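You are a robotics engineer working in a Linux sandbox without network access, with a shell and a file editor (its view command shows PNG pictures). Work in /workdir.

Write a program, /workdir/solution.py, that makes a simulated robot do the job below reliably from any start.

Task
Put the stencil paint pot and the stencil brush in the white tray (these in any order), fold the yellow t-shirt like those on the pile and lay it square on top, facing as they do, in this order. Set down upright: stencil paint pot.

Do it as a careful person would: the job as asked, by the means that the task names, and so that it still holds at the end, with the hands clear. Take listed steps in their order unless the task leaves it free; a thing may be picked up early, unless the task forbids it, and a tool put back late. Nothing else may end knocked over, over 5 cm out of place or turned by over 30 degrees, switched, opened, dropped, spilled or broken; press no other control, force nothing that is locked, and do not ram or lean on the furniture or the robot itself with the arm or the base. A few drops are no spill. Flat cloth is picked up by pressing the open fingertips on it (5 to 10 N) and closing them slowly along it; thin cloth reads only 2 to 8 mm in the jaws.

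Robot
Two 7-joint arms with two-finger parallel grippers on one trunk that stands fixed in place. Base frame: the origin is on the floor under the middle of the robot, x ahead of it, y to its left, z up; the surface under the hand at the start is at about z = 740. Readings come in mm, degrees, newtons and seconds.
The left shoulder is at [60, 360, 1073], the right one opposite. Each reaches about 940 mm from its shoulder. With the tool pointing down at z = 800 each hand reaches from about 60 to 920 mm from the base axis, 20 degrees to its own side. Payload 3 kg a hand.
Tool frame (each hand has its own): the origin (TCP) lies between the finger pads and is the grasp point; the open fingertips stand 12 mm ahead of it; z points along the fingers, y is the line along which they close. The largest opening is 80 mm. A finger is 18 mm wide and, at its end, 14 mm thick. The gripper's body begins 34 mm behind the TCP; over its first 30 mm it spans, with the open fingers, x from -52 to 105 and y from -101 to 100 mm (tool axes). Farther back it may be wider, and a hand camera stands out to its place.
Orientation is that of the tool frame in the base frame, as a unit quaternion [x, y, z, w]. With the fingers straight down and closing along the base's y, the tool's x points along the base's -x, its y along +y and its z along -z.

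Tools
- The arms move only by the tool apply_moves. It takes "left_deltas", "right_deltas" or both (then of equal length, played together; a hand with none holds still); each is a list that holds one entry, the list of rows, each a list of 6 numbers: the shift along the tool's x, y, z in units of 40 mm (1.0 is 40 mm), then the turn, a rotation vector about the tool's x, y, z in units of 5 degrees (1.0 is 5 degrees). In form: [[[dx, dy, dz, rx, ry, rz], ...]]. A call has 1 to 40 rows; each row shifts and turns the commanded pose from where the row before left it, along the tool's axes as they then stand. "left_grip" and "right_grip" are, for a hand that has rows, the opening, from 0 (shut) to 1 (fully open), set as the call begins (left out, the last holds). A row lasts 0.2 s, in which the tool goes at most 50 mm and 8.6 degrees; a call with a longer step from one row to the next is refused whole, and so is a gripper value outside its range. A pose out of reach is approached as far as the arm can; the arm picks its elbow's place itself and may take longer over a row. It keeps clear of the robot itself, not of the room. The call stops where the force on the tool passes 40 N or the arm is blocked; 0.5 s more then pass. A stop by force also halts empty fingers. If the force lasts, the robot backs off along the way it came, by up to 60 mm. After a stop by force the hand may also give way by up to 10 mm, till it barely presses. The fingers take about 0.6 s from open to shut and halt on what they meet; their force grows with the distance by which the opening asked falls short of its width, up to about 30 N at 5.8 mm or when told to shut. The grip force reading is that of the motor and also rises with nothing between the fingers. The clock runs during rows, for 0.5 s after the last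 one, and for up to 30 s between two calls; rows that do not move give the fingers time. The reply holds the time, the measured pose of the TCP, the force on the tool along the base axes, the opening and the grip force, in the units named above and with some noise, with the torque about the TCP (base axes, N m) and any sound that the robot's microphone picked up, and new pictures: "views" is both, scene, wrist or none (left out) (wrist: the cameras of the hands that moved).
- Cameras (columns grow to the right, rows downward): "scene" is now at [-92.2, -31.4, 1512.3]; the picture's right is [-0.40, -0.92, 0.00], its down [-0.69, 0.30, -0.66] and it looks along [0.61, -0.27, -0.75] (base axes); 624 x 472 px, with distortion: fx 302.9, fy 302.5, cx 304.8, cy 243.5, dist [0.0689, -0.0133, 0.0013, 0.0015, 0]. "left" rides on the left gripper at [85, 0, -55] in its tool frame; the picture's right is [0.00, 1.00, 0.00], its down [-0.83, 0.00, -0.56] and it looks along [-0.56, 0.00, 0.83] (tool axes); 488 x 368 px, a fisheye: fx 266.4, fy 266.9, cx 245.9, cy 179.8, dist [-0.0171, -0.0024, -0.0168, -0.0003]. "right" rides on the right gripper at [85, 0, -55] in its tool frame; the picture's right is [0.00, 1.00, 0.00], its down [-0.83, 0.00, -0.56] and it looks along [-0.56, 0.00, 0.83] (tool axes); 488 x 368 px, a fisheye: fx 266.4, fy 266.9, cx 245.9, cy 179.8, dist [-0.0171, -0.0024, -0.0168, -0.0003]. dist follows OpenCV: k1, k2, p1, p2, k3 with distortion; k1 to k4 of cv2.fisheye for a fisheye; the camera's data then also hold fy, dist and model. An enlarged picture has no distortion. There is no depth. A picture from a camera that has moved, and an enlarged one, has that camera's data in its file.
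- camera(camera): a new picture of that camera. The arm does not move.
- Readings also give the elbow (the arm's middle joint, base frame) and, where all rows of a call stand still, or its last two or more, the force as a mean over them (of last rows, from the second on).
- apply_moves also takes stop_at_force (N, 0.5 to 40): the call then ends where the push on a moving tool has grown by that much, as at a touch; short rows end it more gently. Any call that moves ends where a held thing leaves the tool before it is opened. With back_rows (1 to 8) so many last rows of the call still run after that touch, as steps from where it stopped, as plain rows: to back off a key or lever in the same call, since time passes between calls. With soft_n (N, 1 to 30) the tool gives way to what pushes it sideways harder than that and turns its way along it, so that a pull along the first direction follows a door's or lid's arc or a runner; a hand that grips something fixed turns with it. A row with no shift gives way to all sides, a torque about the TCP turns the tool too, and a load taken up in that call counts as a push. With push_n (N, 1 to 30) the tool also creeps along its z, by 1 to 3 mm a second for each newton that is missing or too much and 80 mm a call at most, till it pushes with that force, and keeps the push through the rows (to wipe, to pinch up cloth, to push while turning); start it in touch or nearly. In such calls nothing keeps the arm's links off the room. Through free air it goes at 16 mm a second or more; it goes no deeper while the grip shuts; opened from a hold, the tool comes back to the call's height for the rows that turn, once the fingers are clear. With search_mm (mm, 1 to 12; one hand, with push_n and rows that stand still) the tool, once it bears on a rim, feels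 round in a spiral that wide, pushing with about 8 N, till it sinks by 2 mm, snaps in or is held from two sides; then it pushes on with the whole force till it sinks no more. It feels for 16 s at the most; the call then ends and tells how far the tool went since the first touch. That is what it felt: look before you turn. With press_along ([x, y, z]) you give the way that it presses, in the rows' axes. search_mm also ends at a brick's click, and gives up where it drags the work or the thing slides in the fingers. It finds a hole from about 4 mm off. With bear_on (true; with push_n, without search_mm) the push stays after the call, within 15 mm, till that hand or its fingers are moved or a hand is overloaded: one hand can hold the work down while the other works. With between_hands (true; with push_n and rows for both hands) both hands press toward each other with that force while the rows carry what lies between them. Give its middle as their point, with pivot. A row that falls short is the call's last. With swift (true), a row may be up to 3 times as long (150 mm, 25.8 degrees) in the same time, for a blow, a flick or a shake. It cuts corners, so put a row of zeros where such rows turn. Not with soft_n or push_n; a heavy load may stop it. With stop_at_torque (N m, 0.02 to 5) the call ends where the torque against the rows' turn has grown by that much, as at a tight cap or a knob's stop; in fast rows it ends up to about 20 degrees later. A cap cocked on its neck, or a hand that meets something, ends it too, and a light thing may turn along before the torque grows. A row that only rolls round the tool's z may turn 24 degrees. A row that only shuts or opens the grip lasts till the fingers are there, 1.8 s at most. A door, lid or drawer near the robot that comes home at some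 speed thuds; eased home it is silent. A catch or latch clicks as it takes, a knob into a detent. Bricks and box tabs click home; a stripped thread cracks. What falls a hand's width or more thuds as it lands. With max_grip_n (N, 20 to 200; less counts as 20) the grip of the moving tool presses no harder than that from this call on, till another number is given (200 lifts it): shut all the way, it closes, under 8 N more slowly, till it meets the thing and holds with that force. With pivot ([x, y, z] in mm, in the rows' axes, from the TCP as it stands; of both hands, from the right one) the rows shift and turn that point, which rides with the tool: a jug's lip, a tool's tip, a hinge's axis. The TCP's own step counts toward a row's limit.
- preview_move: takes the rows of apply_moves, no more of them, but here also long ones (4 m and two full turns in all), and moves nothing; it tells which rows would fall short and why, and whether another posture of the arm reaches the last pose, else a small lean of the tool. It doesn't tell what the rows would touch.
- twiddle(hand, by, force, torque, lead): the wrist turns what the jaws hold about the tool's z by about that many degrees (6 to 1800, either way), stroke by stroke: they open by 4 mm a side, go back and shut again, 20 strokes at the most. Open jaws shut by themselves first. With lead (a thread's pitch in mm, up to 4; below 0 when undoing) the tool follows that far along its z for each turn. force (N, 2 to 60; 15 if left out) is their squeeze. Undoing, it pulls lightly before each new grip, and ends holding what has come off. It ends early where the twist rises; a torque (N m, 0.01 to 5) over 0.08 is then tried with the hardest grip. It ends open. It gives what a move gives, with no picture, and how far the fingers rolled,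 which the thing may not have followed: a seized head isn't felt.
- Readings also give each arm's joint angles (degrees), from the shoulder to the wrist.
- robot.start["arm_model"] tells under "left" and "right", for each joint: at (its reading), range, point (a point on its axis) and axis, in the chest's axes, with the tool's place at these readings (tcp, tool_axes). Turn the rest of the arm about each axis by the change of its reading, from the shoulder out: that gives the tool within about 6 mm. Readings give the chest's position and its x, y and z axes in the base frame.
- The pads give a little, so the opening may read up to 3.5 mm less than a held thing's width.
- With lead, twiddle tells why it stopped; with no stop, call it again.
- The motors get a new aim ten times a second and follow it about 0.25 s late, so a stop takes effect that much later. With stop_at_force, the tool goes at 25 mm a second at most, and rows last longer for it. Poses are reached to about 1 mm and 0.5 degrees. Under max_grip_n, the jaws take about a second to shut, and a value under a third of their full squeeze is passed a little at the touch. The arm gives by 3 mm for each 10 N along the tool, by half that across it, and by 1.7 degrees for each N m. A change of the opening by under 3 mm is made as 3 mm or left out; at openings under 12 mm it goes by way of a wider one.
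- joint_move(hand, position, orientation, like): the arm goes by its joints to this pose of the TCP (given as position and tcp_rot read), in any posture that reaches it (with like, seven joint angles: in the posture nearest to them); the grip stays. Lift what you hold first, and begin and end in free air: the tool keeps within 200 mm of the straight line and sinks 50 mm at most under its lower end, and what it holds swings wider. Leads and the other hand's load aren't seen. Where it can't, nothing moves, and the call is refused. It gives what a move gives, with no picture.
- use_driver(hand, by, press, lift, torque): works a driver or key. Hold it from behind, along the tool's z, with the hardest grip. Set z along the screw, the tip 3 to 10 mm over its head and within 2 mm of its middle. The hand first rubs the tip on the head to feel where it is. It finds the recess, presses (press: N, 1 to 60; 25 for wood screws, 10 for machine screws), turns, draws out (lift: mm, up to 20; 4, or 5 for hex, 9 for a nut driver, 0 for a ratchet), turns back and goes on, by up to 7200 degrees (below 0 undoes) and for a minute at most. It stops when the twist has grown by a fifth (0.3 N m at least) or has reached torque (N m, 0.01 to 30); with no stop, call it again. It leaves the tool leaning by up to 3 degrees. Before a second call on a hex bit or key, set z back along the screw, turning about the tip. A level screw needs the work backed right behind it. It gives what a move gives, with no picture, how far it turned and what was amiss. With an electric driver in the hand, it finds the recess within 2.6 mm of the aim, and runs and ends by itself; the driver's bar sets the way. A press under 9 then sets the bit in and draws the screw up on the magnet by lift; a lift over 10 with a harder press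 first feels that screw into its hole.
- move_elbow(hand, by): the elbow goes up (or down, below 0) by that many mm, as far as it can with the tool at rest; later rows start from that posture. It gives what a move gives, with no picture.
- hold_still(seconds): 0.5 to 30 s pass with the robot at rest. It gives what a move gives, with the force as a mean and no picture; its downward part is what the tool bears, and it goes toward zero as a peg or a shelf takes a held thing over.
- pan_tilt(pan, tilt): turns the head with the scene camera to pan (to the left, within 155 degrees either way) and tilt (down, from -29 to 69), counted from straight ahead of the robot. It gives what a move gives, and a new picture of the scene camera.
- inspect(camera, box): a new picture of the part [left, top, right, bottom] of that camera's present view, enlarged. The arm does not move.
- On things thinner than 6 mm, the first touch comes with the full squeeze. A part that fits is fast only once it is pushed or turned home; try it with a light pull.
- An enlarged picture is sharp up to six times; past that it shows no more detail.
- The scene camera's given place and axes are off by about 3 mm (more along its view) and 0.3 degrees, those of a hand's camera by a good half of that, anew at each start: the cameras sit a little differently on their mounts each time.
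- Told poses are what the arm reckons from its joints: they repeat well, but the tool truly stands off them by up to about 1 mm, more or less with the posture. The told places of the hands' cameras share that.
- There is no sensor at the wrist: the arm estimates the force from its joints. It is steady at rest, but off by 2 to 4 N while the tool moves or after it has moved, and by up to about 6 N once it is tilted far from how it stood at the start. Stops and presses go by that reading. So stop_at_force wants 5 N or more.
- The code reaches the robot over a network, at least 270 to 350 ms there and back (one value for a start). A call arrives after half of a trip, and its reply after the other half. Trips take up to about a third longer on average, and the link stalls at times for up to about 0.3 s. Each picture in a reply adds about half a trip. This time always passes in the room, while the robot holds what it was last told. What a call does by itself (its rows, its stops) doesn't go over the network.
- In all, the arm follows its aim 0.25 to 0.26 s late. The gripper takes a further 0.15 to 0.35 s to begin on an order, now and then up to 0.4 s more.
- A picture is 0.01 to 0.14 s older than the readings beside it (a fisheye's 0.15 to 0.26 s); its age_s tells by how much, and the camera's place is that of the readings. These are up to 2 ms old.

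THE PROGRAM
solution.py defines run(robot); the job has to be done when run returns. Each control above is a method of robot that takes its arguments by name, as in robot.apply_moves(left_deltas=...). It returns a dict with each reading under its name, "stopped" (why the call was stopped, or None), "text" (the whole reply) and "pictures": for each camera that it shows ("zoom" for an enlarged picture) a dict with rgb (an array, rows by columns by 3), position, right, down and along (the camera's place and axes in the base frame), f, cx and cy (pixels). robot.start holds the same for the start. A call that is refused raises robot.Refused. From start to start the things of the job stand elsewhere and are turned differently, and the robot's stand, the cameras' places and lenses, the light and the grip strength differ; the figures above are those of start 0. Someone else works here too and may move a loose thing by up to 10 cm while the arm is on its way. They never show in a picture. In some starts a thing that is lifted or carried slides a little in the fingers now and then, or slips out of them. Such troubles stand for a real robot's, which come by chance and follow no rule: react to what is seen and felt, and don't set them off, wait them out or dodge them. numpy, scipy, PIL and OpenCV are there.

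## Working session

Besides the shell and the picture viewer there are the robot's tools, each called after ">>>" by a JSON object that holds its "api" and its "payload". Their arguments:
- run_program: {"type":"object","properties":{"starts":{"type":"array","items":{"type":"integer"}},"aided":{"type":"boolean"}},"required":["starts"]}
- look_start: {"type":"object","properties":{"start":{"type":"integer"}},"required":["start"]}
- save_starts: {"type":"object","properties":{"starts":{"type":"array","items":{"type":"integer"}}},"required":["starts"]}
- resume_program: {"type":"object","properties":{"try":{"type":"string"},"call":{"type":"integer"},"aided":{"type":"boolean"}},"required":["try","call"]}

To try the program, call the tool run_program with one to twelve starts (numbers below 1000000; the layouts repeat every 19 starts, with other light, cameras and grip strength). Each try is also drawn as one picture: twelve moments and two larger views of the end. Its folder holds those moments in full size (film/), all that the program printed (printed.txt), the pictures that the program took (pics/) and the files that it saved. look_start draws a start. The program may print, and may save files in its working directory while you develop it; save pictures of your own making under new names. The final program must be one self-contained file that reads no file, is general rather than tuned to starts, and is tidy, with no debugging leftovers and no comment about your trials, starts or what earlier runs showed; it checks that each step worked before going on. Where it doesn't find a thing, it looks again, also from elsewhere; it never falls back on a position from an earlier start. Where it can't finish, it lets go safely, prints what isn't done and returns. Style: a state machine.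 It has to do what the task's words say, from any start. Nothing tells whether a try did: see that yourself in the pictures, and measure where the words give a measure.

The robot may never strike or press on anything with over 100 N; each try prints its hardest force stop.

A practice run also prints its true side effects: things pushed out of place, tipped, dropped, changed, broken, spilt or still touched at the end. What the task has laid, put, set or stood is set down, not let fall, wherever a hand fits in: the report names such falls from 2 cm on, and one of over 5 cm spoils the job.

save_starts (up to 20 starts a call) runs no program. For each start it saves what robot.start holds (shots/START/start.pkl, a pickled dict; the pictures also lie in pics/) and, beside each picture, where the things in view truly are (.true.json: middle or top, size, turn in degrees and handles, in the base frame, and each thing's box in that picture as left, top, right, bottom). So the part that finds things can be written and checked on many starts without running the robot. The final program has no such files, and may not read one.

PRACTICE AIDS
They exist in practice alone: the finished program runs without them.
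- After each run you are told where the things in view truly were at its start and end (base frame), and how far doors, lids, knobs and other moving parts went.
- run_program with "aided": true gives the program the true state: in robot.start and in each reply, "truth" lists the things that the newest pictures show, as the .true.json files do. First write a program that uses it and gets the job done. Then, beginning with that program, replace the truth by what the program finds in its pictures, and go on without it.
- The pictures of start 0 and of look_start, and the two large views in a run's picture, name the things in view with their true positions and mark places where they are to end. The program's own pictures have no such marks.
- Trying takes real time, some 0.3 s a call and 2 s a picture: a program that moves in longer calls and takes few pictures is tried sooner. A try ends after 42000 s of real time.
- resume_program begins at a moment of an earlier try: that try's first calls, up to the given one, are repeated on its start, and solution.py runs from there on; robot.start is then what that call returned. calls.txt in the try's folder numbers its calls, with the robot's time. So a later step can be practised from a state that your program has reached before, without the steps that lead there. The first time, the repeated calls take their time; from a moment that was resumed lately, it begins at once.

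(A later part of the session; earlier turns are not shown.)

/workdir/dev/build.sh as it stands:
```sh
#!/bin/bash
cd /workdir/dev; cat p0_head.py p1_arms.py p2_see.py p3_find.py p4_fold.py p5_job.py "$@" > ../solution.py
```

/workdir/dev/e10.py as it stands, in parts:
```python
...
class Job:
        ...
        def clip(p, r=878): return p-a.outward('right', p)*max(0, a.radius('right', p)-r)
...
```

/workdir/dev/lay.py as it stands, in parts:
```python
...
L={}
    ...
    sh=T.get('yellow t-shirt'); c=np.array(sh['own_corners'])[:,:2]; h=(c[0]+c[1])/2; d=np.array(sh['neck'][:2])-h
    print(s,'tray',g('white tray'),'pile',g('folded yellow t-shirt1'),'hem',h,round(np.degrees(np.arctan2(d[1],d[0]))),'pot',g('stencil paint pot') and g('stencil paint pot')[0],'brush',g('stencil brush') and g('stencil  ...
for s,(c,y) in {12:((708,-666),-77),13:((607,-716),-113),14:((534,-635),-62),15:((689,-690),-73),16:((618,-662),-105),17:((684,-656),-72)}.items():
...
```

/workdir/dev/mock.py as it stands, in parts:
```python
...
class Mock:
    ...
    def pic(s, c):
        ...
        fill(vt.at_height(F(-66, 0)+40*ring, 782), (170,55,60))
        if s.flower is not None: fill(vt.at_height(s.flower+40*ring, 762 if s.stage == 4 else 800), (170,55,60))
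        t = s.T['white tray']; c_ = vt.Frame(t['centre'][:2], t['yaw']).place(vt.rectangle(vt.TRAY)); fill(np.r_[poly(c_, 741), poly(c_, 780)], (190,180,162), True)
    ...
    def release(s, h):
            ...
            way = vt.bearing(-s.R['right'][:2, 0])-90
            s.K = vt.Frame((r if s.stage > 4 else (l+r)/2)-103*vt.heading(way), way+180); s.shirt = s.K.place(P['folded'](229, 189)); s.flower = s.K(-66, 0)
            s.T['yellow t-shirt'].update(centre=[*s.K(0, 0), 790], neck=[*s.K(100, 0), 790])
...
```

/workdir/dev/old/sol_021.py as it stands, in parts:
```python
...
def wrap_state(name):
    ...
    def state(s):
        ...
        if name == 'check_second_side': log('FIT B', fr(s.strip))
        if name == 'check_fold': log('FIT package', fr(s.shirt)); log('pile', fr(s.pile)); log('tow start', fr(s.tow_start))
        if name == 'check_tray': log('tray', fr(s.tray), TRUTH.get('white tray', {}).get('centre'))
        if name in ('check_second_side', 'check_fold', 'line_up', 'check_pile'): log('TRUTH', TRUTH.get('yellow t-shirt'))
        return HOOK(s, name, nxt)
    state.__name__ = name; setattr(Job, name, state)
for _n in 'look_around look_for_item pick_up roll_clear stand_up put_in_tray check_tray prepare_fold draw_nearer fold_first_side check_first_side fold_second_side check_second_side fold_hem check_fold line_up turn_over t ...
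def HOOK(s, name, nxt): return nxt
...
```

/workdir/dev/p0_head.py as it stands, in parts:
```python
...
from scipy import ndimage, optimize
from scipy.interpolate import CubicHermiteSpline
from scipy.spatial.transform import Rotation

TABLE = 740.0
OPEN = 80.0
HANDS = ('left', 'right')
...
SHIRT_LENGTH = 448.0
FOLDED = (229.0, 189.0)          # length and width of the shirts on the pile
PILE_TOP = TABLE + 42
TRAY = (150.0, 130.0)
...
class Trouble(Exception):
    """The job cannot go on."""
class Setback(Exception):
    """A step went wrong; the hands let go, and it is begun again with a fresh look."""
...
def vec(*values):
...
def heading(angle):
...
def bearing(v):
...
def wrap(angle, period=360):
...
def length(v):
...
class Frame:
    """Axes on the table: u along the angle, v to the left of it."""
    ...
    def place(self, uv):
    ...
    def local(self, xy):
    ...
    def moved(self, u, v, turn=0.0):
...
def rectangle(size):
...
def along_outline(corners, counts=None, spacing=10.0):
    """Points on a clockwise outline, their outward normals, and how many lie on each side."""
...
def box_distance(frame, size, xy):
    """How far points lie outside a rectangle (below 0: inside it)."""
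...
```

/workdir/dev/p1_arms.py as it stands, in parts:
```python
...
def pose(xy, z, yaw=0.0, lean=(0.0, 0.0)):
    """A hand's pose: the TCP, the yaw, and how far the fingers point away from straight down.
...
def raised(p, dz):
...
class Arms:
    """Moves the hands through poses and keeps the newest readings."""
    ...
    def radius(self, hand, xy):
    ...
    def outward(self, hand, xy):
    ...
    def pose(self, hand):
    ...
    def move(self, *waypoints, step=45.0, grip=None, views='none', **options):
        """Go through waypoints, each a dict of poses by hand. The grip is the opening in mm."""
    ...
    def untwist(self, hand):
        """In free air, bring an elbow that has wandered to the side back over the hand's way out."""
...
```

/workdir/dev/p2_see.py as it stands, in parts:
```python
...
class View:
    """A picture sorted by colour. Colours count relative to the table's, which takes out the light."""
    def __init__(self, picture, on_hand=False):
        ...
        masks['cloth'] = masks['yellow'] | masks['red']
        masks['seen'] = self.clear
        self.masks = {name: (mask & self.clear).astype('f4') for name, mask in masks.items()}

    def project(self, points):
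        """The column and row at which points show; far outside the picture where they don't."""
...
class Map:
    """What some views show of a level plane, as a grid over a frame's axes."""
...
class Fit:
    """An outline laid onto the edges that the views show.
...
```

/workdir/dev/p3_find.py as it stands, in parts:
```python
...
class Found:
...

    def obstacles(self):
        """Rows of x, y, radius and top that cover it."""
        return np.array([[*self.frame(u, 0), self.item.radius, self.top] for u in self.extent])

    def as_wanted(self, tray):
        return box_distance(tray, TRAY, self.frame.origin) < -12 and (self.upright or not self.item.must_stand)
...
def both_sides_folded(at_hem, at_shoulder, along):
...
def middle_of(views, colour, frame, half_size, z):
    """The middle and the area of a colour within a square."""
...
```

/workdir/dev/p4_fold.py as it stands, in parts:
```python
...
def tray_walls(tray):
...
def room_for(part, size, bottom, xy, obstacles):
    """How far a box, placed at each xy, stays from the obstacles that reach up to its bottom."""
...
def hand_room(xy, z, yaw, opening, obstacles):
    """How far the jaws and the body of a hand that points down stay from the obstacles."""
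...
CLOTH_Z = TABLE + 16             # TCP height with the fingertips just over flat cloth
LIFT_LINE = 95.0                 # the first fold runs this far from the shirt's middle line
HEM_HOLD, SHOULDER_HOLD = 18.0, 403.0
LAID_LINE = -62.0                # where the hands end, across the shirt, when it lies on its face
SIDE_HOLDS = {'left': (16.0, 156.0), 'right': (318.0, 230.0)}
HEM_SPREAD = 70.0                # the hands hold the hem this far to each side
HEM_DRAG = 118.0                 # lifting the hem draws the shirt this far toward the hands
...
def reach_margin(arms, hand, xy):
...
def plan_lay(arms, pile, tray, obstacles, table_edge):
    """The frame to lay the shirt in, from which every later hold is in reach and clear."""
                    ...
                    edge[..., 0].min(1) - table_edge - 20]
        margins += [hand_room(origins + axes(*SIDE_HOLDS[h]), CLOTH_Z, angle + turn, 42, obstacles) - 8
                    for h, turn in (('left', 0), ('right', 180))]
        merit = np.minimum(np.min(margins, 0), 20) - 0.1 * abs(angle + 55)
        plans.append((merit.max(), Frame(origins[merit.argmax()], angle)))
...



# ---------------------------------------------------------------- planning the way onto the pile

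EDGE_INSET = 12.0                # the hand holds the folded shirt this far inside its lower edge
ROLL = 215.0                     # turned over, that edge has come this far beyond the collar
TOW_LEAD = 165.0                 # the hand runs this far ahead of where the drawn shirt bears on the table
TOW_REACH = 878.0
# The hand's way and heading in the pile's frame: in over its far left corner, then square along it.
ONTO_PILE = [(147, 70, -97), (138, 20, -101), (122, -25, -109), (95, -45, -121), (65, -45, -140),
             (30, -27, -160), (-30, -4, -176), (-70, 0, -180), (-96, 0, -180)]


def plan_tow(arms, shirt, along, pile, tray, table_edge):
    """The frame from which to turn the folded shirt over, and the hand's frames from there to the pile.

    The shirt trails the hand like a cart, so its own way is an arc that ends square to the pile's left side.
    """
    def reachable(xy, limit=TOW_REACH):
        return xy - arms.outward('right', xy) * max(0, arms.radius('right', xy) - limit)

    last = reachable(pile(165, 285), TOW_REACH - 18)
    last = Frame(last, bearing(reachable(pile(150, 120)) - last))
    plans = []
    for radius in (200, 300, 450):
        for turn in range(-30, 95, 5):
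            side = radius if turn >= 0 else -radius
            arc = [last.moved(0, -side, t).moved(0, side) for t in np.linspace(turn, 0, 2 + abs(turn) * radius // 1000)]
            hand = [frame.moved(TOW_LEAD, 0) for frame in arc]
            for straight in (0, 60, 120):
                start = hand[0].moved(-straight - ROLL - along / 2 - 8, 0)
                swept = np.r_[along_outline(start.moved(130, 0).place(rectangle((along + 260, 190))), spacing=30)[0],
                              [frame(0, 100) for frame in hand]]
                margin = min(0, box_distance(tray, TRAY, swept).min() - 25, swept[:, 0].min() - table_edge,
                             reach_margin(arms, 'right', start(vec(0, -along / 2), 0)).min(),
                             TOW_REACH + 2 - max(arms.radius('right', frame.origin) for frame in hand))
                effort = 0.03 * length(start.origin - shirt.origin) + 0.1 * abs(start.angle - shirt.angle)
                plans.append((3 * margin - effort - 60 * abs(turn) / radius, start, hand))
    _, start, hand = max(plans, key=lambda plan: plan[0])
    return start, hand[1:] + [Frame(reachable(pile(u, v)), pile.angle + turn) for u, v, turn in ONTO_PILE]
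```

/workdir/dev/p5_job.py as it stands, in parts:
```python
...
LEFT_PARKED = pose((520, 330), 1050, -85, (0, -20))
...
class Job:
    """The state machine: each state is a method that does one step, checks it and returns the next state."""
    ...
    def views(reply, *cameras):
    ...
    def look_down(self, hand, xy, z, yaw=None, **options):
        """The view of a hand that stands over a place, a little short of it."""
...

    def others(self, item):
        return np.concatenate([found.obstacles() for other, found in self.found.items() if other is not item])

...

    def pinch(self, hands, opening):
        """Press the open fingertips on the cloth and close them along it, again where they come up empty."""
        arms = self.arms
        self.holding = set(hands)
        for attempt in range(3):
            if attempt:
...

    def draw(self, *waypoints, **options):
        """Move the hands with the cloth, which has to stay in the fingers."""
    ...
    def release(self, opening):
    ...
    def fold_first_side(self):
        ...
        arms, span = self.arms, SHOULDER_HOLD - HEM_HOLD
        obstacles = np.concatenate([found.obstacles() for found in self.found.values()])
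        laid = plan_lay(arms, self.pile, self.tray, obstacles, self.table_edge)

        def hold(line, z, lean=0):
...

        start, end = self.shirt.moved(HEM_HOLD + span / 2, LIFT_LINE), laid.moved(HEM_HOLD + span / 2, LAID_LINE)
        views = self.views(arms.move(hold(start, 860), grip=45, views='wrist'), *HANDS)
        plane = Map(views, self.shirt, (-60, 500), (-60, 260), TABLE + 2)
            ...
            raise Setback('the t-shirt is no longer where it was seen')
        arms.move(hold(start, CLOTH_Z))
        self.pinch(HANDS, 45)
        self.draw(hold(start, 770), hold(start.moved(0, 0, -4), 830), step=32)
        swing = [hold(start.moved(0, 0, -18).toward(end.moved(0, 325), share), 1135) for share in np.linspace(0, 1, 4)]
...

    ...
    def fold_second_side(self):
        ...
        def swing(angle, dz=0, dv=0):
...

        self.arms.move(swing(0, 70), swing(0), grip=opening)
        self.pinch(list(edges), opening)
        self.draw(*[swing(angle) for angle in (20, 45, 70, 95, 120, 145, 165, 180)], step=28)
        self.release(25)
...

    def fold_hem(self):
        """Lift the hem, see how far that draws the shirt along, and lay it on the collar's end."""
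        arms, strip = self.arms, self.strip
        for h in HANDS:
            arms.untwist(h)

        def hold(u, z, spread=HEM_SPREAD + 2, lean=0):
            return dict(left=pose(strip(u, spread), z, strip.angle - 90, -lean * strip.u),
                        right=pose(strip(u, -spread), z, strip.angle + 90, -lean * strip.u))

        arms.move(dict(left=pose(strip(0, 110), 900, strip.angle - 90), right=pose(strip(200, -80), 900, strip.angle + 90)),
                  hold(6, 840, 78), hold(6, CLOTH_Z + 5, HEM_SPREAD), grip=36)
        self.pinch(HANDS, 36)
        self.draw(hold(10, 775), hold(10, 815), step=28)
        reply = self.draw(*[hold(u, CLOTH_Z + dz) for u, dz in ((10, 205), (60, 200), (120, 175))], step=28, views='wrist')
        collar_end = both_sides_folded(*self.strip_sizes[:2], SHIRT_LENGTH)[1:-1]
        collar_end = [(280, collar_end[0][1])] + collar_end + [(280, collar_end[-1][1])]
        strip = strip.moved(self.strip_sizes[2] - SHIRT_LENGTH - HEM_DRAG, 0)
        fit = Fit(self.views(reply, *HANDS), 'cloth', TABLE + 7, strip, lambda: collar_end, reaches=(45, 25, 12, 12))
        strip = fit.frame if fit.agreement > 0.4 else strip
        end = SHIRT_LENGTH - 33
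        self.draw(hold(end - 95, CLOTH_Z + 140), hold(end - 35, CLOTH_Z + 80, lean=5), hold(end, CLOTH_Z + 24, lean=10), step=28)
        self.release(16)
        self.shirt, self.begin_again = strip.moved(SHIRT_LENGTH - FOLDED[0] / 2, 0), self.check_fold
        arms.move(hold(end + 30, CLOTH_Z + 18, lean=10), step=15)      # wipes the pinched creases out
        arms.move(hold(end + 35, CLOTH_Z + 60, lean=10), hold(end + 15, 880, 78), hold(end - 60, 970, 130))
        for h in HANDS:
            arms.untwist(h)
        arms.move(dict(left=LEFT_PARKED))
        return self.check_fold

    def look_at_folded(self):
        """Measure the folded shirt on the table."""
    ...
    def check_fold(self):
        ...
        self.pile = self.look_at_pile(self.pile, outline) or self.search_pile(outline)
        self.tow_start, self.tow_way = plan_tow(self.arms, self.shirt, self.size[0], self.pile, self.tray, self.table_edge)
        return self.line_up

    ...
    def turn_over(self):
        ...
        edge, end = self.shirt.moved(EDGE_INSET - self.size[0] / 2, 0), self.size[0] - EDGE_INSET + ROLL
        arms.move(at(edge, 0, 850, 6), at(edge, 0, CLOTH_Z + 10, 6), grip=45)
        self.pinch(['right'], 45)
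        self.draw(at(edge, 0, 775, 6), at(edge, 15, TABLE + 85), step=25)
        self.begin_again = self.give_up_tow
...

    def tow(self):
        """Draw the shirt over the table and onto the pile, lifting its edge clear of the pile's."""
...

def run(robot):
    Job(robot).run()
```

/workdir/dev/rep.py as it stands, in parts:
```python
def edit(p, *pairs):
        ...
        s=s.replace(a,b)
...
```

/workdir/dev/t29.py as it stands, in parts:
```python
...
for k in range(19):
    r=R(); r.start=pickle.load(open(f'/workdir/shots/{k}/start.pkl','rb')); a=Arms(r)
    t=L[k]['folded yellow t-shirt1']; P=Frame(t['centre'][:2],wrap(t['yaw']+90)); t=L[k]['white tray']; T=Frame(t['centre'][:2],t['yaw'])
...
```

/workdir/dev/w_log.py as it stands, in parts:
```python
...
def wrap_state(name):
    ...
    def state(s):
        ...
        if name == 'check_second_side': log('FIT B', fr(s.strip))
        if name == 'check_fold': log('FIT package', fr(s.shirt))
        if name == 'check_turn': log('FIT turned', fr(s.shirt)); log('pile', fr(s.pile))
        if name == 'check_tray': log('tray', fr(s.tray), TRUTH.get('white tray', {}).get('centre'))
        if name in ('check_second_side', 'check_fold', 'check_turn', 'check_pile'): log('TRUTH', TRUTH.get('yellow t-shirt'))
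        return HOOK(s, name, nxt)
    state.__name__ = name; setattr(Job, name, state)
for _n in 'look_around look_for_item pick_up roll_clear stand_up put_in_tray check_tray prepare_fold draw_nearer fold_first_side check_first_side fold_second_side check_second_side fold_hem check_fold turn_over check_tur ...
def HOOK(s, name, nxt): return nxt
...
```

```bash
cd /workdir/dev; python3 - <<'E'
from rep import edit
s=open('p4_fold.py').read()
i=s.index('\n# ---------------------------------------------------------------- planning the way onto the pile')
s=s[:i]+'''# ---------------------------------------------------------------- planning the way onto the pile

EDGE_INSET = 12.0                # the hand holds the folded shirt this far inside its lower edge
ROLL = 215.0                     # turned over, that edge has come this far beyond the collar
TOW_LEAD = 130.0                 # the hand runs this far ahead of where the drawn shirt bears
TOW_REACH = 878.0
TOW_END = -96.0                  # where the hand lets go, from the middle of the pile
TOW_STEP = 20.0
LAST_BEND, LAST_RUN = 120.0, 100.0


def way_back(end, legs):
    """The hand's frames, a step apart, back from the end over legs that are each a distance and a turn.

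    The shirt trails the hand like a cart: the legs are its way, and the hand swings wider.
    """
    counts = [int(round(distance / TOW_STEP)) for distance, _ in legs]
    turns = np.repeat([turn / max(n, 1) for (_, turn), n in zip(legs, counts)], counts)
    frames, cart = [end], end.moved(-TOW_LEAD, 0)
    for turn in ndimage.gaussian_filter1d(turns, 1.2):
        cart = cart.moved(0, 0, turn / 2).moved(-TOW_STEP, 0, turn / 2)
        frames.append(cart.moved(TOW_LEAD, 0))
    return frames


def plan_tow(arms, shirt, along, pile, obstacles, table_edge):
    """The frame from which to turn the folded shirt over, and the hand's frames from there to the pile.

    The way passes beyond the pile and bends round onto it, with as long a straight run as the arm reaches.
    """
    def beyond_reach(frames):
        return np.maximum(arms.radius('right', [frame.origin for frame in frames]) - TOW_REACH, 0)

    end, bend = pile.moved(TOW_END, 0, -180), 80 + np.clip(pile.angle, -12, 0)
    for run in np.arange(LAST_RUN, 30, -TOW_STEP):
        last_legs = [(run, 0), (np.radians(bend) * LAST_BEND, bend)]
        short = beyond_reach(way_back(end, last_legs + [(100, 10)])).max()
        if short == 0:
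            break
    plans = []
    for distance in range(340, 721, 60):
        for turn in range(0, int(np.degrees(distance / 270)), 6):
            for straight in (0, 120):
                way = way_back(end, last_legs + [(straight, 0), (distance - straight, turn)])[::-1]
                start = way[0].moved(-ROLL - along / 2, 0)
                hold = start(EDGE_INSET - along / 2, 0)
                swept = np.r_[along_outline(start.moved(130, 0).place(rectangle((along + 260, 190))), spacing=30)[0],
                              [frame(0, 100) for frame in way]]
                margin = min(0, room_for(Frame((0, 0), 0), (0, 0), TABLE, swept, obstacles).min() - 25,
                             hand_room(hold, CLOTH_Z - 14, start.angle + 90, 45, obstacles) - 15,
                             swept[:, 0].min() - table_edge, reach_margin(arms, 'right', vec(hold, start.origin)).min(),
                             short - beyond_reach(way).max())
                effort = 0.03 * length(start.origin - shirt.origin) + 0.1 * abs(start.angle - shirt.angle)
                plans.append((3 * margin - effort - 0.3 * turn ** 2 / (distance - straight), start, way))
    _, start, way = max(plans, key=lambda plan: plan[0])
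    return start, [Frame(frame.origin - far * arms.outward('right', frame.origin), frame.angle)
                   for frame, far in zip(way, beyond_reach(way))]
'''
open('p4_fold.py','w').write(s)
edit('p4_fold.py','''        margins += [hand_room(origins + axes(*SIDE_HOLDS[h]), CLOTH_Z, angle + turn, 42, obstacles) - 8
                    for h, turn in (('left', 0), ('right', 180))]
''','''        margins += [hand_room(origins + axes(*hold), CLOTH_Z, angle + turn, 52, obstacles) - 15
                    for hold, turn in ((SIDE_HOLDS['left'], 0), (SIDE_HOLDS['right'], 180), ((10, HEM_SPREAD), -90))]
''')
edit('p0_head.py','from scipy.interpolate import CubicHermiteSpline\n','')
E
cat > t26.py <<'E'
from st import *
from lay import L
import sys,pickle,time
class R: pass
ims=[]
import vt
if len(sys.argv)>1: exec(sys.argv[1],vt.__dict__)
for k in range(19):
    r=R(); r.start=pickle.load(open(f'/workdir/shots/{k}/start.pkl','rb')); a=Arms(r)
    t=L[k]['folded yellow t-shirt1']; P=Frame(t['centre'][:2],wrap(t['yaw']+90)); t=L[k]['white tray']; T=Frame(t['centre'][:2],t['yaw'])
    ob=np.r_[tray_walls(T),[[*(T.origin+(5,-30)),21,796],[*(T.origin+(0,48)),13,828]]]
    t0=time.time(); S,way=plan_tow(a,Frame((520,-130),-56),225,P,ob,230); t0=time.time()-t0
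    im=np.zeros((480,300,3),'u1')
    def pl(p,c,cl=False): cv2.polylines(im,[np.array([((x-250)/2.6,(250-y)/2.6) for x,y in p]).round().astype('i4')],cl,c,1)
    pl(P.place(rectangle(FOLDED)),(255,255,0),True); pl(T.place(rectangle(TRAY)),(255,255,255),True); pl(S.place(rectangle(FOLDED)),(0,255,255),True); pl([f.origin for f in way],(255,0,0))
    for g in way[::2]: pl([g(0,0),g(-30,0)],(0,255,0))
    uv=P.local([f.origin for f in way])
    cv2.putText(im,f'{k} U{uv[uv[:,1]<120,0].max():.0f} O{uv[:,1].min():.0f} h{S.angle:.0f} {t0:.1f}s',(3,470),0,0.6,(255,255,255),1); ims.append(im)
sheet(ims,7,w=220)
E
rm -f /tmp/m.png; python3 t26.py
```

```text
(no output)
```

View /tmp/m.png

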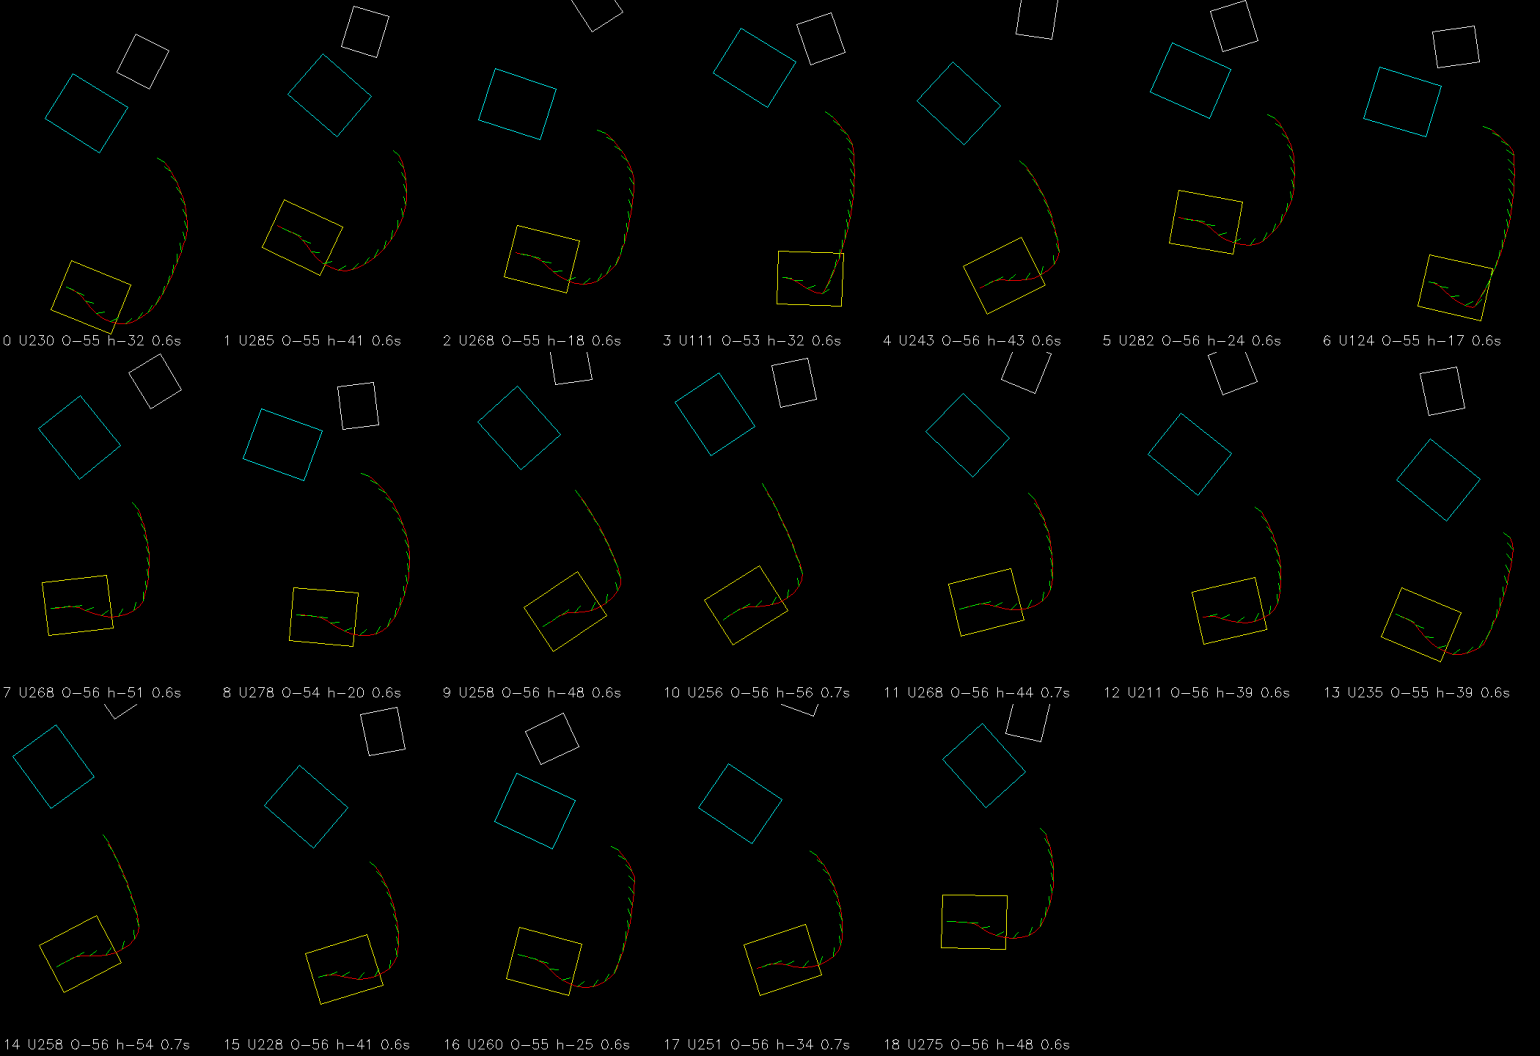

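```bash
cd /workdir/dev; python3 - <<'E'
from rep import edit
edit('p2_see.py','''        masks['seen'] = self.clear
''','''        masks['seen'] = self.clear
        masks['light'] = light
''','''(mask & self.clear).astype('f4')''','''(mask * self.clear).astype('f4')''')
open('p3_find.py','a').write('''

def find_collar(view, frame, z):
    """Where the collar's seam shows on a folded shirt, as the place of the neck in its frame; and how clearly."""
    plane = Map([view], frame, (-10, 170), (-130, 130), z, cell=1.5)
    light, yellow = plane['light'], ndimage.minimum_filter(plane['yellow'], 3)
    darker = np.clip(cv2.medianBlur(light.astype('f4'), 5) - light, -0.03, 0.03) * yellow / 0.03
    darker = ndimage.maximum_filter(ndimage.gaussian_filter(darker, 0.7), 2)
    v = np.linspace(-46, 46, 40)
    necks = np.stack(np.meshgrid(np.arange(60, 140, 1.5), np.arange(-70, 70, 1.5)), -1).reshape(-1, 1, 2)
    best = (-1, None)
    for turn in range(-20, 21, 5):
        for depth in (32, 38, 44):
            seam = necks + Frame((0, 0), turn)(depth * (v / 46) ** 2 - 48, v)
            cells = (seam - (plane.u[0, 0], plane.v[0, 0])) / plane.cell
            score = ndimage.map_coordinates(darker, np.moveaxis(cells, -1, 0), order=1).mean(1)
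            best = max(best, (score.max(), tuple(necks[score.argmax(), 0])))
    return vec(*best[1]), best[0]
''')
E
cat > t34.py <<'E'
from st import *
import ast
ims=[]
for d in sorted(glob.glob('/workdir/runs/021_*'))+sorted(glob.glob('/workdir/runs/025_*'))+[x for r in sys.argv[1:] for x in sorted(glob.glob(f'/workdir/runs/{r}_*'))]:
    F=fits(d).get('pile')
    if F is None: continue
    p=sorted(glob.glob(d+'/pics/*_right.png'))[-1]; v=view(p)
    t=ast.literal_eval([l for l in open(d+'/log.txt') if l.startswith('TRUTH {')][-1][6:])
    t0=time.time(); n,s=find_collar(v,F,PILE_TOP+10)
    fl,area=middle_of([v],'red',F,170,PILE_TOP+18)
    print(d[-3:],n,'%.2f'%s,'truth',F.local(t['neck'][:2]).round(),'flower',F.local(fl).round(),int(area),'%.1fs'%(time.time()-t0))
    im=ortho([p],F,-140,140,-125,125,792,res=1.25); cv2.circle(im,(int((125-n[1])/1.25),int((140-n[0])/1.25)),3,(0,0,255),-1)
    ims.append(label(im,d[-3:]+' %.2f'%s))
sheet(ims,8,w=200)
E
rm -f /tmp/m.png; python3 t34.py
```

```text
133 [90.  21.5] 0.67 truth [98. 16.] flower [-64.  16.] 4335 0.3s
134 [99.  8.] 0.60 truth [103.  -1.] flower [-55.  14.] 4490 0.3s
135 [102.   21.5] 0.74 truth [110.  13.] flower [-53.  10.] 4042 0.3s
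136 [102.  -7.] 0.49 truth [104.  -1.] flower [-54.  -1.] 4183 0.3s
137 [111. -31.] 0.56 truth [111. -32.] flower [-46.  -1.] 4657 0.3s
138 [ 94.5 -38.5] 0.73 truth [ 95. -46.] flower [-56.  -8.] 3915 0.3s
139 [108.  26.] 0.54 truth [110.  21.] flower [-47.  20.] 4376 0.3s
140 [112.5   8. ] 0.60 truth [107.  -2.] flower [-47.  14.] 4240 0.3s
141 [114.   12.5] 0.61 truth [113.   5.] flower [-45.  15.] 4655 0.3s
142 [106.5  -8.5] 0.59 truth [100.   2.] flower [-51.   1.] 4144 0.3s
143 [105.    0.5] 0.57 truth [97. -1.] flower [-51.  -1.] 4291 0.3s
144 [114. -22.] 0.45 truth [ 93. -12.] flower [-50.  -1.] 3396 0.3s
145 [106.5  -2.5] 0.66 truth [-94. 700.] flower [-55.   1.] 4669 0.3s
146 [130.5  -8.5] 0.46 truth [-415.  552.] flower [-43.  -1.] 3762 0.3s
147 [120.   -2.5] 0.52 truth [185. 591.] flower [-41.  -1.] 5483 0.3s
148 [118.5 -19. ] 0.32 truth [-30. 732.] flower [-46.  -4.] 4306 0.3s
149 [115.5   6.5] 0.65 truth [-301.  571.] flower [-50.   1.] 3754 0.3s
150 [123.    3.5] 0.58 truth [-29. 692.] flower [-49.  -1.] 4372 0.3s
151 [135.  17.] 0.37 truth [-164.  503.] flower [-43.   3.] 4630 0.3s
152 [93.  -8.5] 0.64 truth [-390.  674.] flower [-66.   1.] 3887 0.3s
153 [139.5  15.5] 0.47 truth [-360.  478.] flower [-47.  -1.] 4677 0.3s
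154 [112.5  -8.5] 0.60 truth [-318.  610.] flower [-47.   2.] 4267 0.3s
155 [100.5  17. ] 0.67 truth [-350.  686.] flower [-57.  -1.] 3983 0.3s
156 [115.5 -70. ] 0.35 truth [100. 758.] flower [-45.  -7.] 3971 0.3s
```

View /tmp/m.png

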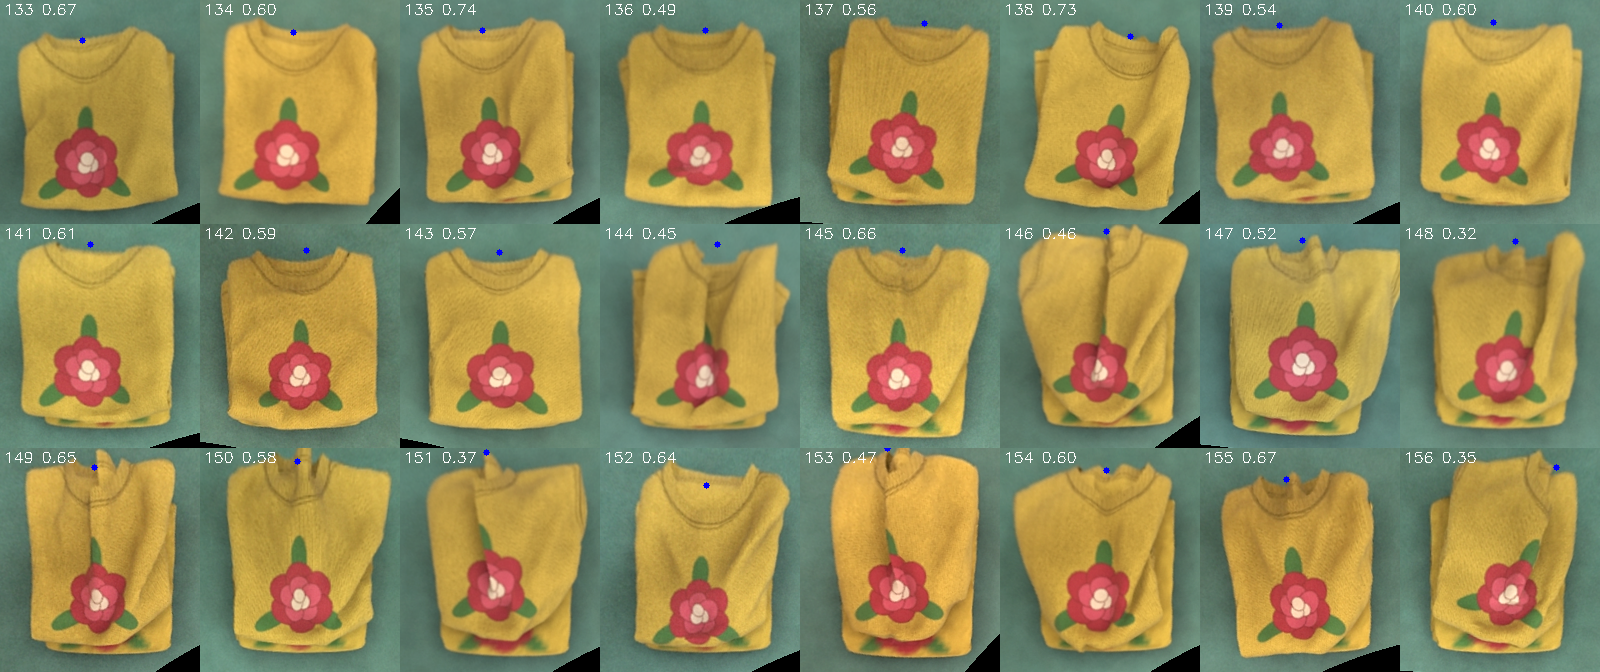

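```bash
cd /workdir/runs; for d in 021_* 025_*; do echo -n "${d: -3} "; grep -B1 -E '^FIT (A|B|package)' $d/log.txt | grep -E 'fit' | head -3 | sed 's/.*\] [-0-9.]* \(\[.*\]\).*/\1/' | tr '\n' ' '; sed -n '/STATE check_fold/,$p' $d/log.txt | grep -m1 'fit' | sed 's/.*\] [-0-9.]* \(\[.*\]\).*/\1/'; done
```

```text
133 [92.5 76.2] [186.7 185.3 439.4] [] [220.2 195.6]
134 [92.8 76.5] [187.3 183.1 440.1] [] [219.5 191. ]
135 [94.  77.7] [180.9 180.3 439.8] [] [219.2 182. ]
136 [82.4 91.3] [184.5 169.1 440.3] [] [221.9 188. ]
137 [84.  91.1] [178.6 175.1 441.9] [] [225.7 184.9]
138 [92.5 90.7] [188.8 176.8 444.9] [] [224.9 186.7]
139 [94.3 80.7] [194.9 182.2 441. ] [] [220.9 194.1]
140 [87.4 83.3] [190.6 180.9 439.6] [] [224.5 196.2]
141 [88.4 87. ] [192.5 181.6 444.4] [] [221.3 194. ]
142 [88.8 85.5] [190.9 177.4 445.8] [] [223.9 189.7]
143 [89.3 89.7] [190.  180.2 442.8] [] [227.  185.5]
144 [87.  87.3] [185.  175.9 434.8] [] [222.  182.5]
145 [92.5 82.4] [189.7 181.4 441. ] [220.1 188.4] [220.1 188.4]
146 [88.  90.6] [180.5 185.7 445.5] [222.8 185.1] [222.8 185.1]
147 [91.5 79.7] [190.5 187.  444.7] [221.6 191.5] [221.6 191.5]
148 [90.1 74.1] [195.7 183.3 441.1] [219.4 189.1] [219.4 189.1]
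149 [97.5 84.9] [190.4 188.1 443. ] [225.6 193.9] [225.6 193.9]
150 [99.2 78.7] [186.7 188.9 440.2] [222.8 189.7] [222.8 189.7]
151 [97.3 77.6] [187.8 187.  441.6] [221.2 186.8] [221.2 186.8]
152 [91.9 82.7] [185.9 171.3 440. ] [218.9 190.2] [218.9 190.2]
153 [91.9 79.7] [185.6 187.3 441. ] [220.8 188.7] [220.8 188.7]
154 [93.4 90.3] [180.9 184.  444.4] [225.8 184.5] [225.8 184.5]
155 [87.1 84.9] [188.8 181.5 443. ] [224.2 188.4] [224.2 188.4]
156 [93.3 80.9] [185.5 179.8 435.6] [221.1 181.4] [221.1 181.4]
```

```bash
cd /workdir/dev; python3 - <<'E'
from rep import edit
edit('p4_fold.py','''LIFT_LINE = 95.0                 # the first fold runs this far from the shirt's middle line
''','''LIFT_LINE = 99.0                 # the first fold runs this far from the shirt's middle line
''','''    end, bend = pile.moved(TOW_END, 0, -180), 80 + np.clip(pile.angle, -12, 0)
''','''    end, bend = pile.moved(TOW_END, 0, -180), 75
''','''                plans.append((3 * margin - effort - 0.3 * turn ** 2 / (distance - straight), start, way))
''','''                stretch = 0.1 * max(0, arms.radius('right', way[0].origin) - 770)
                plans.append((3 * margin - effort - stretch - 0.3 * turn ** 2 / (distance - straight), start, way))
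''','''    return start, [Frame(frame.origin - far * arms.outward('right', frame.origin), frame.angle)
                   for frame, far in zip(way, beyond_reach(way))]
''','''    places = [frame.origin - far * arms.outward('right', frame.origin) for frame, far in zip(way, beyond_reach(way))]
    cart, angles = way[0](-TOW_LEAD, 0), []
    for place in places:
        angles.append(start.angle + wrap(bearing(place - cart) - start.angle + 90) - 90)
        cart = place - TOW_LEAD * heading(angles[-1])
    angles += (end.angle - angles[-1]) * np.clip(1 - np.arange(len(way))[::-1] / 8, 0, 1)
    return start, [Frame(place, angle) for place, angle in zip(places, angles)]
''')
s=open('p5_job.py').read()
a=s.index('    def pinch(self, hands, opening):'); b=s.index('        self.holding = set(hands)\n')
s=s[:a]+'''    def pinch(self, poses, opening):
        """Press the open fingertips on the cloth and close them along it, again where they come up empty."""
        arms, hands = self.arms, list(poses)
        arms.move({h: raised(poses[h], 40) for h in hands}, grip=opening)
        arms.move(poses, stop_at_force=12)
        if max(arms.pose(h)[2] - poses[h][2] for h in hands) > 12:
            raise Setback('a hand met something on its way down to the cloth')
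'''+s[b:]
a=s.index('    def fold_hem(self):'); b=s.index('    def look_at_folded(self):')
s=s[:a]+'''    def fold_hem(self):
        """Lift the hem, see how far that draws the shirt along, and lay it on the collar's end."""
        arms, strip = self.arms, self.strip
        for h in HANDS:
            arms.untwist(h)

        def hold(u, dz, spread=HEM_SPREAD + 2, leans=(15, -5)):     # leaning apart, the wrists pass each other
            return dict(left=pose(strip(u, spread), CLOTH_Z + dz, strip.angle - 90, leans[0] * strip.u),
                        right=pose(strip(u, -spread), CLOTH_Z + dz, strip.angle + 90, leans[1] * strip.u))

        arms.move(dict(left=hold(6, 124, 110)['left'], right=hold(200, 144)['right']), hold(6, 84, 78), grip=36)
        self.pinch(hold(6, 5, HEM_SPREAD, (0, 0)), 36)
        self.draw(hold(10, 19, leans=(4, -1)), hold(10, 59), step=28)
        reply = self.draw(hold(10, 205), hold(60, 200), hold(120, 175), step=28, views='wrist')
        collar_end = both_sides_folded(*self.strip_sizes[:2], SHIRT_LENGTH)[1:-1]
        collar_end = [(280, collar_end[0][1])] + collar_end + [(280, collar_end[-1][1])]
        strip = strip.moved(self.strip_sizes[2] - SHIRT_LENGTH - HEM_DRAG, 0)
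        fit = Fit(self.views(reply, *HANDS), 'cloth', TABLE + 7, strip, lambda: collar_end)
        strip = fit.frame if fit.agreement > 0.4 else strip
        end, leans = SHIRT_LENGTH - 33, (11, -9)
        self.draw(hold(end - 95, 140), hold(end - 35, 80, leans=leans), hold(end, 24, leans=leans), step=28)
        self.release(16)
        self.shirt, self.begin_again = strip.moved(SHIRT_LENGTH - FOLDED[0] / 2, 0), self.check_fold
        arms.move(hold(end + 30, 18, leans=leans), step=15)      # wipes the pinched creases out
        arms.move(hold(end + 33, 60), dict(left=hold(end, 110)['left'], right=hold(end + 30, 190, 200)['right']))
        arms.move(dict(left=hold(end - 60, 210, 110)['left']))
        for h in HANDS:
            arms.untwist(h)
        arms.move(dict(left=LEFT_PARKED))
        return self.check_fold

'''+s[b:]
a=s.index('    def tow(self):'); b=s.index('def run(robot):')
s=s[:a]+'''    def tow_height(self, frame):
        """Low, so that the shirt spreads out; near the pile high enough to lift its edge onto it."""
        low = TABLE + np.interp(self.arms.radius('right', frame.origin), [780, TOW_REACH], [35, 70])
        to_pile = box_distance(self.pile, FOLDED, frame(-20, np.linspace(-92, 92, 7))).min()
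        to_end = length(frame.origin - self.pile(TOW_END, 0))
        return min(np.interp(to_pile, [30, 140], [PILE_TOP + 65, low]),
                   PILE_TOP + np.interp(to_end, [0, 30, 120], [30, 45, 65]))

    def tow(self):
        """Draw the shirt over the table and onto the pile."""
        arms, at, end = self.arms, self.at_edge, self.tow_way[-1]
        off = arms.pose('right')[:2] - self.tow_way[0].origin
        way = [Frame(frame.origin + off * max(0, 1 - i / 12), frame.angle) for i, frame in enumerate(self.tow_way)]
        self.draw(*[at(frame, 0, self.tow_height(frame), -15) for frame in way[2:]], step=32)
        self.release(30)
        self.begin_again = self.check_pile
        arms.move(at(end, 12, PILE_TOP + 70, -10), at(end, 0, 950))
        arms.untwist('right')
        return self.check_pile

    def check_pile(self):
        view = self.look_down('right', self.pile.origin, 1050, grip=OPEN)
        if not lies_square(view, self.pile):
            raise Trouble('the t-shirt does not lie square on the pile')
        self.to_do.clear()
        return None


'''+s[b:]
open('p5_job.py','w').write(s)
edit('p5_job.py','''        arms.move(hold(start, CLOTH_Z))
        self.pinch(HANDS, 45)
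''','''        self.pinch(hold(start, CLOTH_Z), 45)
''','''        obstacles = np.concatenate([found.obstacles() for found in self.found.values()])
        laid = plan_lay(arms, self.pile, self.tray, obstacles, self.table_edge)
''','''        laid = plan_lay(arms, self.pile, self.tray, self.obstacles(), self.table_edge)
''','''        start, end = self.shirt.moved(HEM_HOLD + span / 2, LIFT_LINE), laid.moved(HEM_HOLD + span / 2, LAID_LINE)
''','''        start, end = self.shirt.moved(HEM_HOLD + span / 2, LIFT_LINE, 1), laid.moved(HEM_HOLD + span / 2, LAID_LINE)
''','''        self.arms.move(swing(0, 70), swing(0), grip=opening)
        self.pinch(list(edges), opening)
''','''        self.arms.move(swing(0, 80), grip=opening)
        self.pinch(swing(0), opening)
''','''        arms.move(at(edge, 0, 850, 6), at(edge, 0, CLOTH_Z + 10, 6), grip=45)
        self.pinch(['right'], 45)
''','''        arms.move(at(edge, 0, 860, 6), grip=45)
        self.pinch(at(edge, 0, CLOTH_Z + 10, 6), 45)
''','''        self.tow_start, self.tow_way = plan_tow(self.arms, self.shirt, self.size[0], self.pile, self.tray, self.table_edge)
''','''        self.tow_start, self.tow_way = plan_tow(self.arms, self.shirt, self.size[0], self.pile, self.obstacles(),
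                                                self.table_edge)
''','''    def others(self, item):
''','''    def obstacles(self):
        return np.concatenate([tray_walls(self.tray)] + [found.obstacles() for found in self.found.values()])

    def others(self, item):
''')
open('p3_find.py','a').write('''

def lies_square(view, pile):
    """Whether the top shirt has its collar and its print where the pile's are, and hangs over nowhere."""
    neck, clearness = find_collar(view, pile, PILE_TOP + 10)
    flower, area = middle_of([view], 'red', pile, 170, PILE_TOP + 18)
    plane = Map([view], pile, (-220, 220), (-200, 200), PILE_TOP + 5)
    overhang = plane['cloth'][box_distance(pile, FOLDED, plane.xy) > 25].sum() * plane.cell ** 2
    return (clearness > 0.45 and np.abs(neck - (103, 0)).max() < 28 and overhang < 100
            and area > 3500 and np.abs(pile.local(flower) - (-55, 0)).max() < 25)
''')
edit('w_log.py','''        if name == 'check_fold': log('FIT package', fr(s.shirt))
        if name == 'check_turn': log('FIT turned', fr(s.shirt)); log('pile', fr(s.pile))
''','''        if name == 'check_fold': log('FIT package', fr(s.shirt)); log('pile', fr(s.pile)); log('tow start', fr(s.tow_start))
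''',"'check_fold', 'check_turn', 'check_pile'","'check_fold', 'line_up', 'check_pile'","check_fold turn_over check_turn tow","check_fold line_up turn_over tow")
edit('mock.py',"(r if s.stage > 4 else (l+r)/2)","r","762 if s.stage == 4 else 800","800")
E
cat > x2.py <<'E'
K = (START - 157) % 12
TOW_LEAD = 105.0 if K % 2 else 135.0
FLAT = K % 3 != 2
def zoom(s, p, tag):
    a = s.arms
    v = View(a.call('camera', camera='left')['pictures']['left'], True); x, y = v.project(p); w = int(np.clip(266*230/length(p-v.position), 45, 130))
    x, y = int(np.clip(x, w, 487-w)), int(np.clip(y, w, 367-w)); a.call('inspect', camera='left', box=[x-w, y-w, x+w, y+w]); log('ZOOM', tag)
def neck(s, tag):
    t = TRUTH['yellow t-shirt']; p = s.arms.pose('right')
    log('NECK', tag, 'hand', s.pile.local(p[:2]), p[2], wrap(p[3]-90-s.pile.angle+90)-90, 'centre', s.pile.local(t['centre'][:2]), 'neck', s.pile.local(t['neck'][:2]), t['neck'][2], 'top', t['top_z'])
def x_tow(self):
    s = self; arms, at, end = self.arms, self.at_edge, self.tow_way[-1]
    log('VARIANT', K, TOW_LEAD, FLAT)
    off = arms.pose('right')[:2] - self.tow_way[0].origin
    way = [Frame(frame.origin + off * max(0, 1 - i / 12), frame.angle) for i, frame in enumerate(self.tow_way)]
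    W = [at(f, 0, max(self.tow_height(f), 0 if FLAT else TABLE+70), -15) for f in way]
    neck(s, 'roll'); n = len(W); cuts = [2, min(10, n-16), n-13, n-9, n-6, n-3, n]
    for i, j in zip(cuts, cuts[1:]):
        rep = arms.move(*W[i:j], step=32); arms.call('camera', camera='right'); neck(s, n-j)
    self.release(30)
    self.begin_again = self.check_pile
    arms.move(at(end, 12, PILE_TOP + 70, -10), at(end, 0, 950))
    arms.untwist('right')
    return self.check_pile
x_tow.__name__ = 'tow'; Job.tow = x_tow; wrap_state('tow')
def HOOK(s, name, nxt):
    if name == 'check_pile': neck(s, 'end')
    return nxt
E
./build.sh w_log.py x2.py; rm -f /tmp/m.png; python3 t26.py; cd ..; dev/mk.sh 157 158 159 160 161 162 163 164 165 166 167 168
```

```text
Stopping: the t-shirt does not lie square on the pile
Not done: lay the t-shirt square on the pile
start 157 calls 98 t 189 elbow y (386, 98, 1398) z (1070, 84, 'right')
Stopping: the t-shirt does not lie square on the pile
Not done: lay the t-shirt square on the pile
start 158 calls 101 t 199 elbow y (406, 101, 1396) z (1077, 86, 'right')
Stopping: the t-shirt does not lie square on the pile
Not done: lay the t-shirt square on the pile
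start 159 calls 96 t 185 elbow y (426, 96, 1393) z (1104, 30, 'right')
Stopping: the t-shirt does not lie square on the pile
Not done: lay the t-shirt square on the pile
start 160 calls 102 t 197 elbow y (376, 102, 1399) z (1097, 85, 'right')
Stopping: the t-shirt does not lie square on the pile
Not done: lay the t-shirt square on the pile
start 161 calls 101 t 198 elbow y (410, 101, 1396) z (1102, 85, 'right')
Stopping: the t-shirt does not lie square on the pile
Not done: lay the t-shirt square on the pile
start 162 calls 101 t 196 elbow y (376, 101, 1399) z (1103, 35, 'right')
Stopping: the t-shirt does not lie square on the pile
Not done: lay the t-shirt square on the pile
start 163 calls 100 t 192 elbow y (390, 100, 1398) z (1101, 83, 'right')
Stopping: the t-shirt does not lie square on the pile
Not done: lay the t-shirt square on the pile
start 164 calls 100 t 191 elbow y (383, 100, 1399) z (1101, 84, 'right')
Stopping: the t-shirt does not lie square on the pile
Not done: lay the t-shirt square on the pile
start 165 calls 100 t 192 elbow y (392, 100, 1398) z (1078, 85, 'right')
Stopping: the t-shirt does not lie square on the pile
Not done: lay the t-shirt square on the pile
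start 166 calls 101 t 195 elbow y (382, 23, 1294) z (1126, 35, 'right')
Stopping: the t-shirt does not lie square on the pile
Not done: lay the t-shirt square on the pile
start 167 calls 97 t 189 elbow y (386, 18, 1261) z (1098, 81, 'right')
Stopping: the t-shirt does not lie square on the pile
Not done: lay the t-shirt square on the pile
start 168 calls 102 t 197 elbow y (383, 102, 1399) z (1085, 87, 'right')
```

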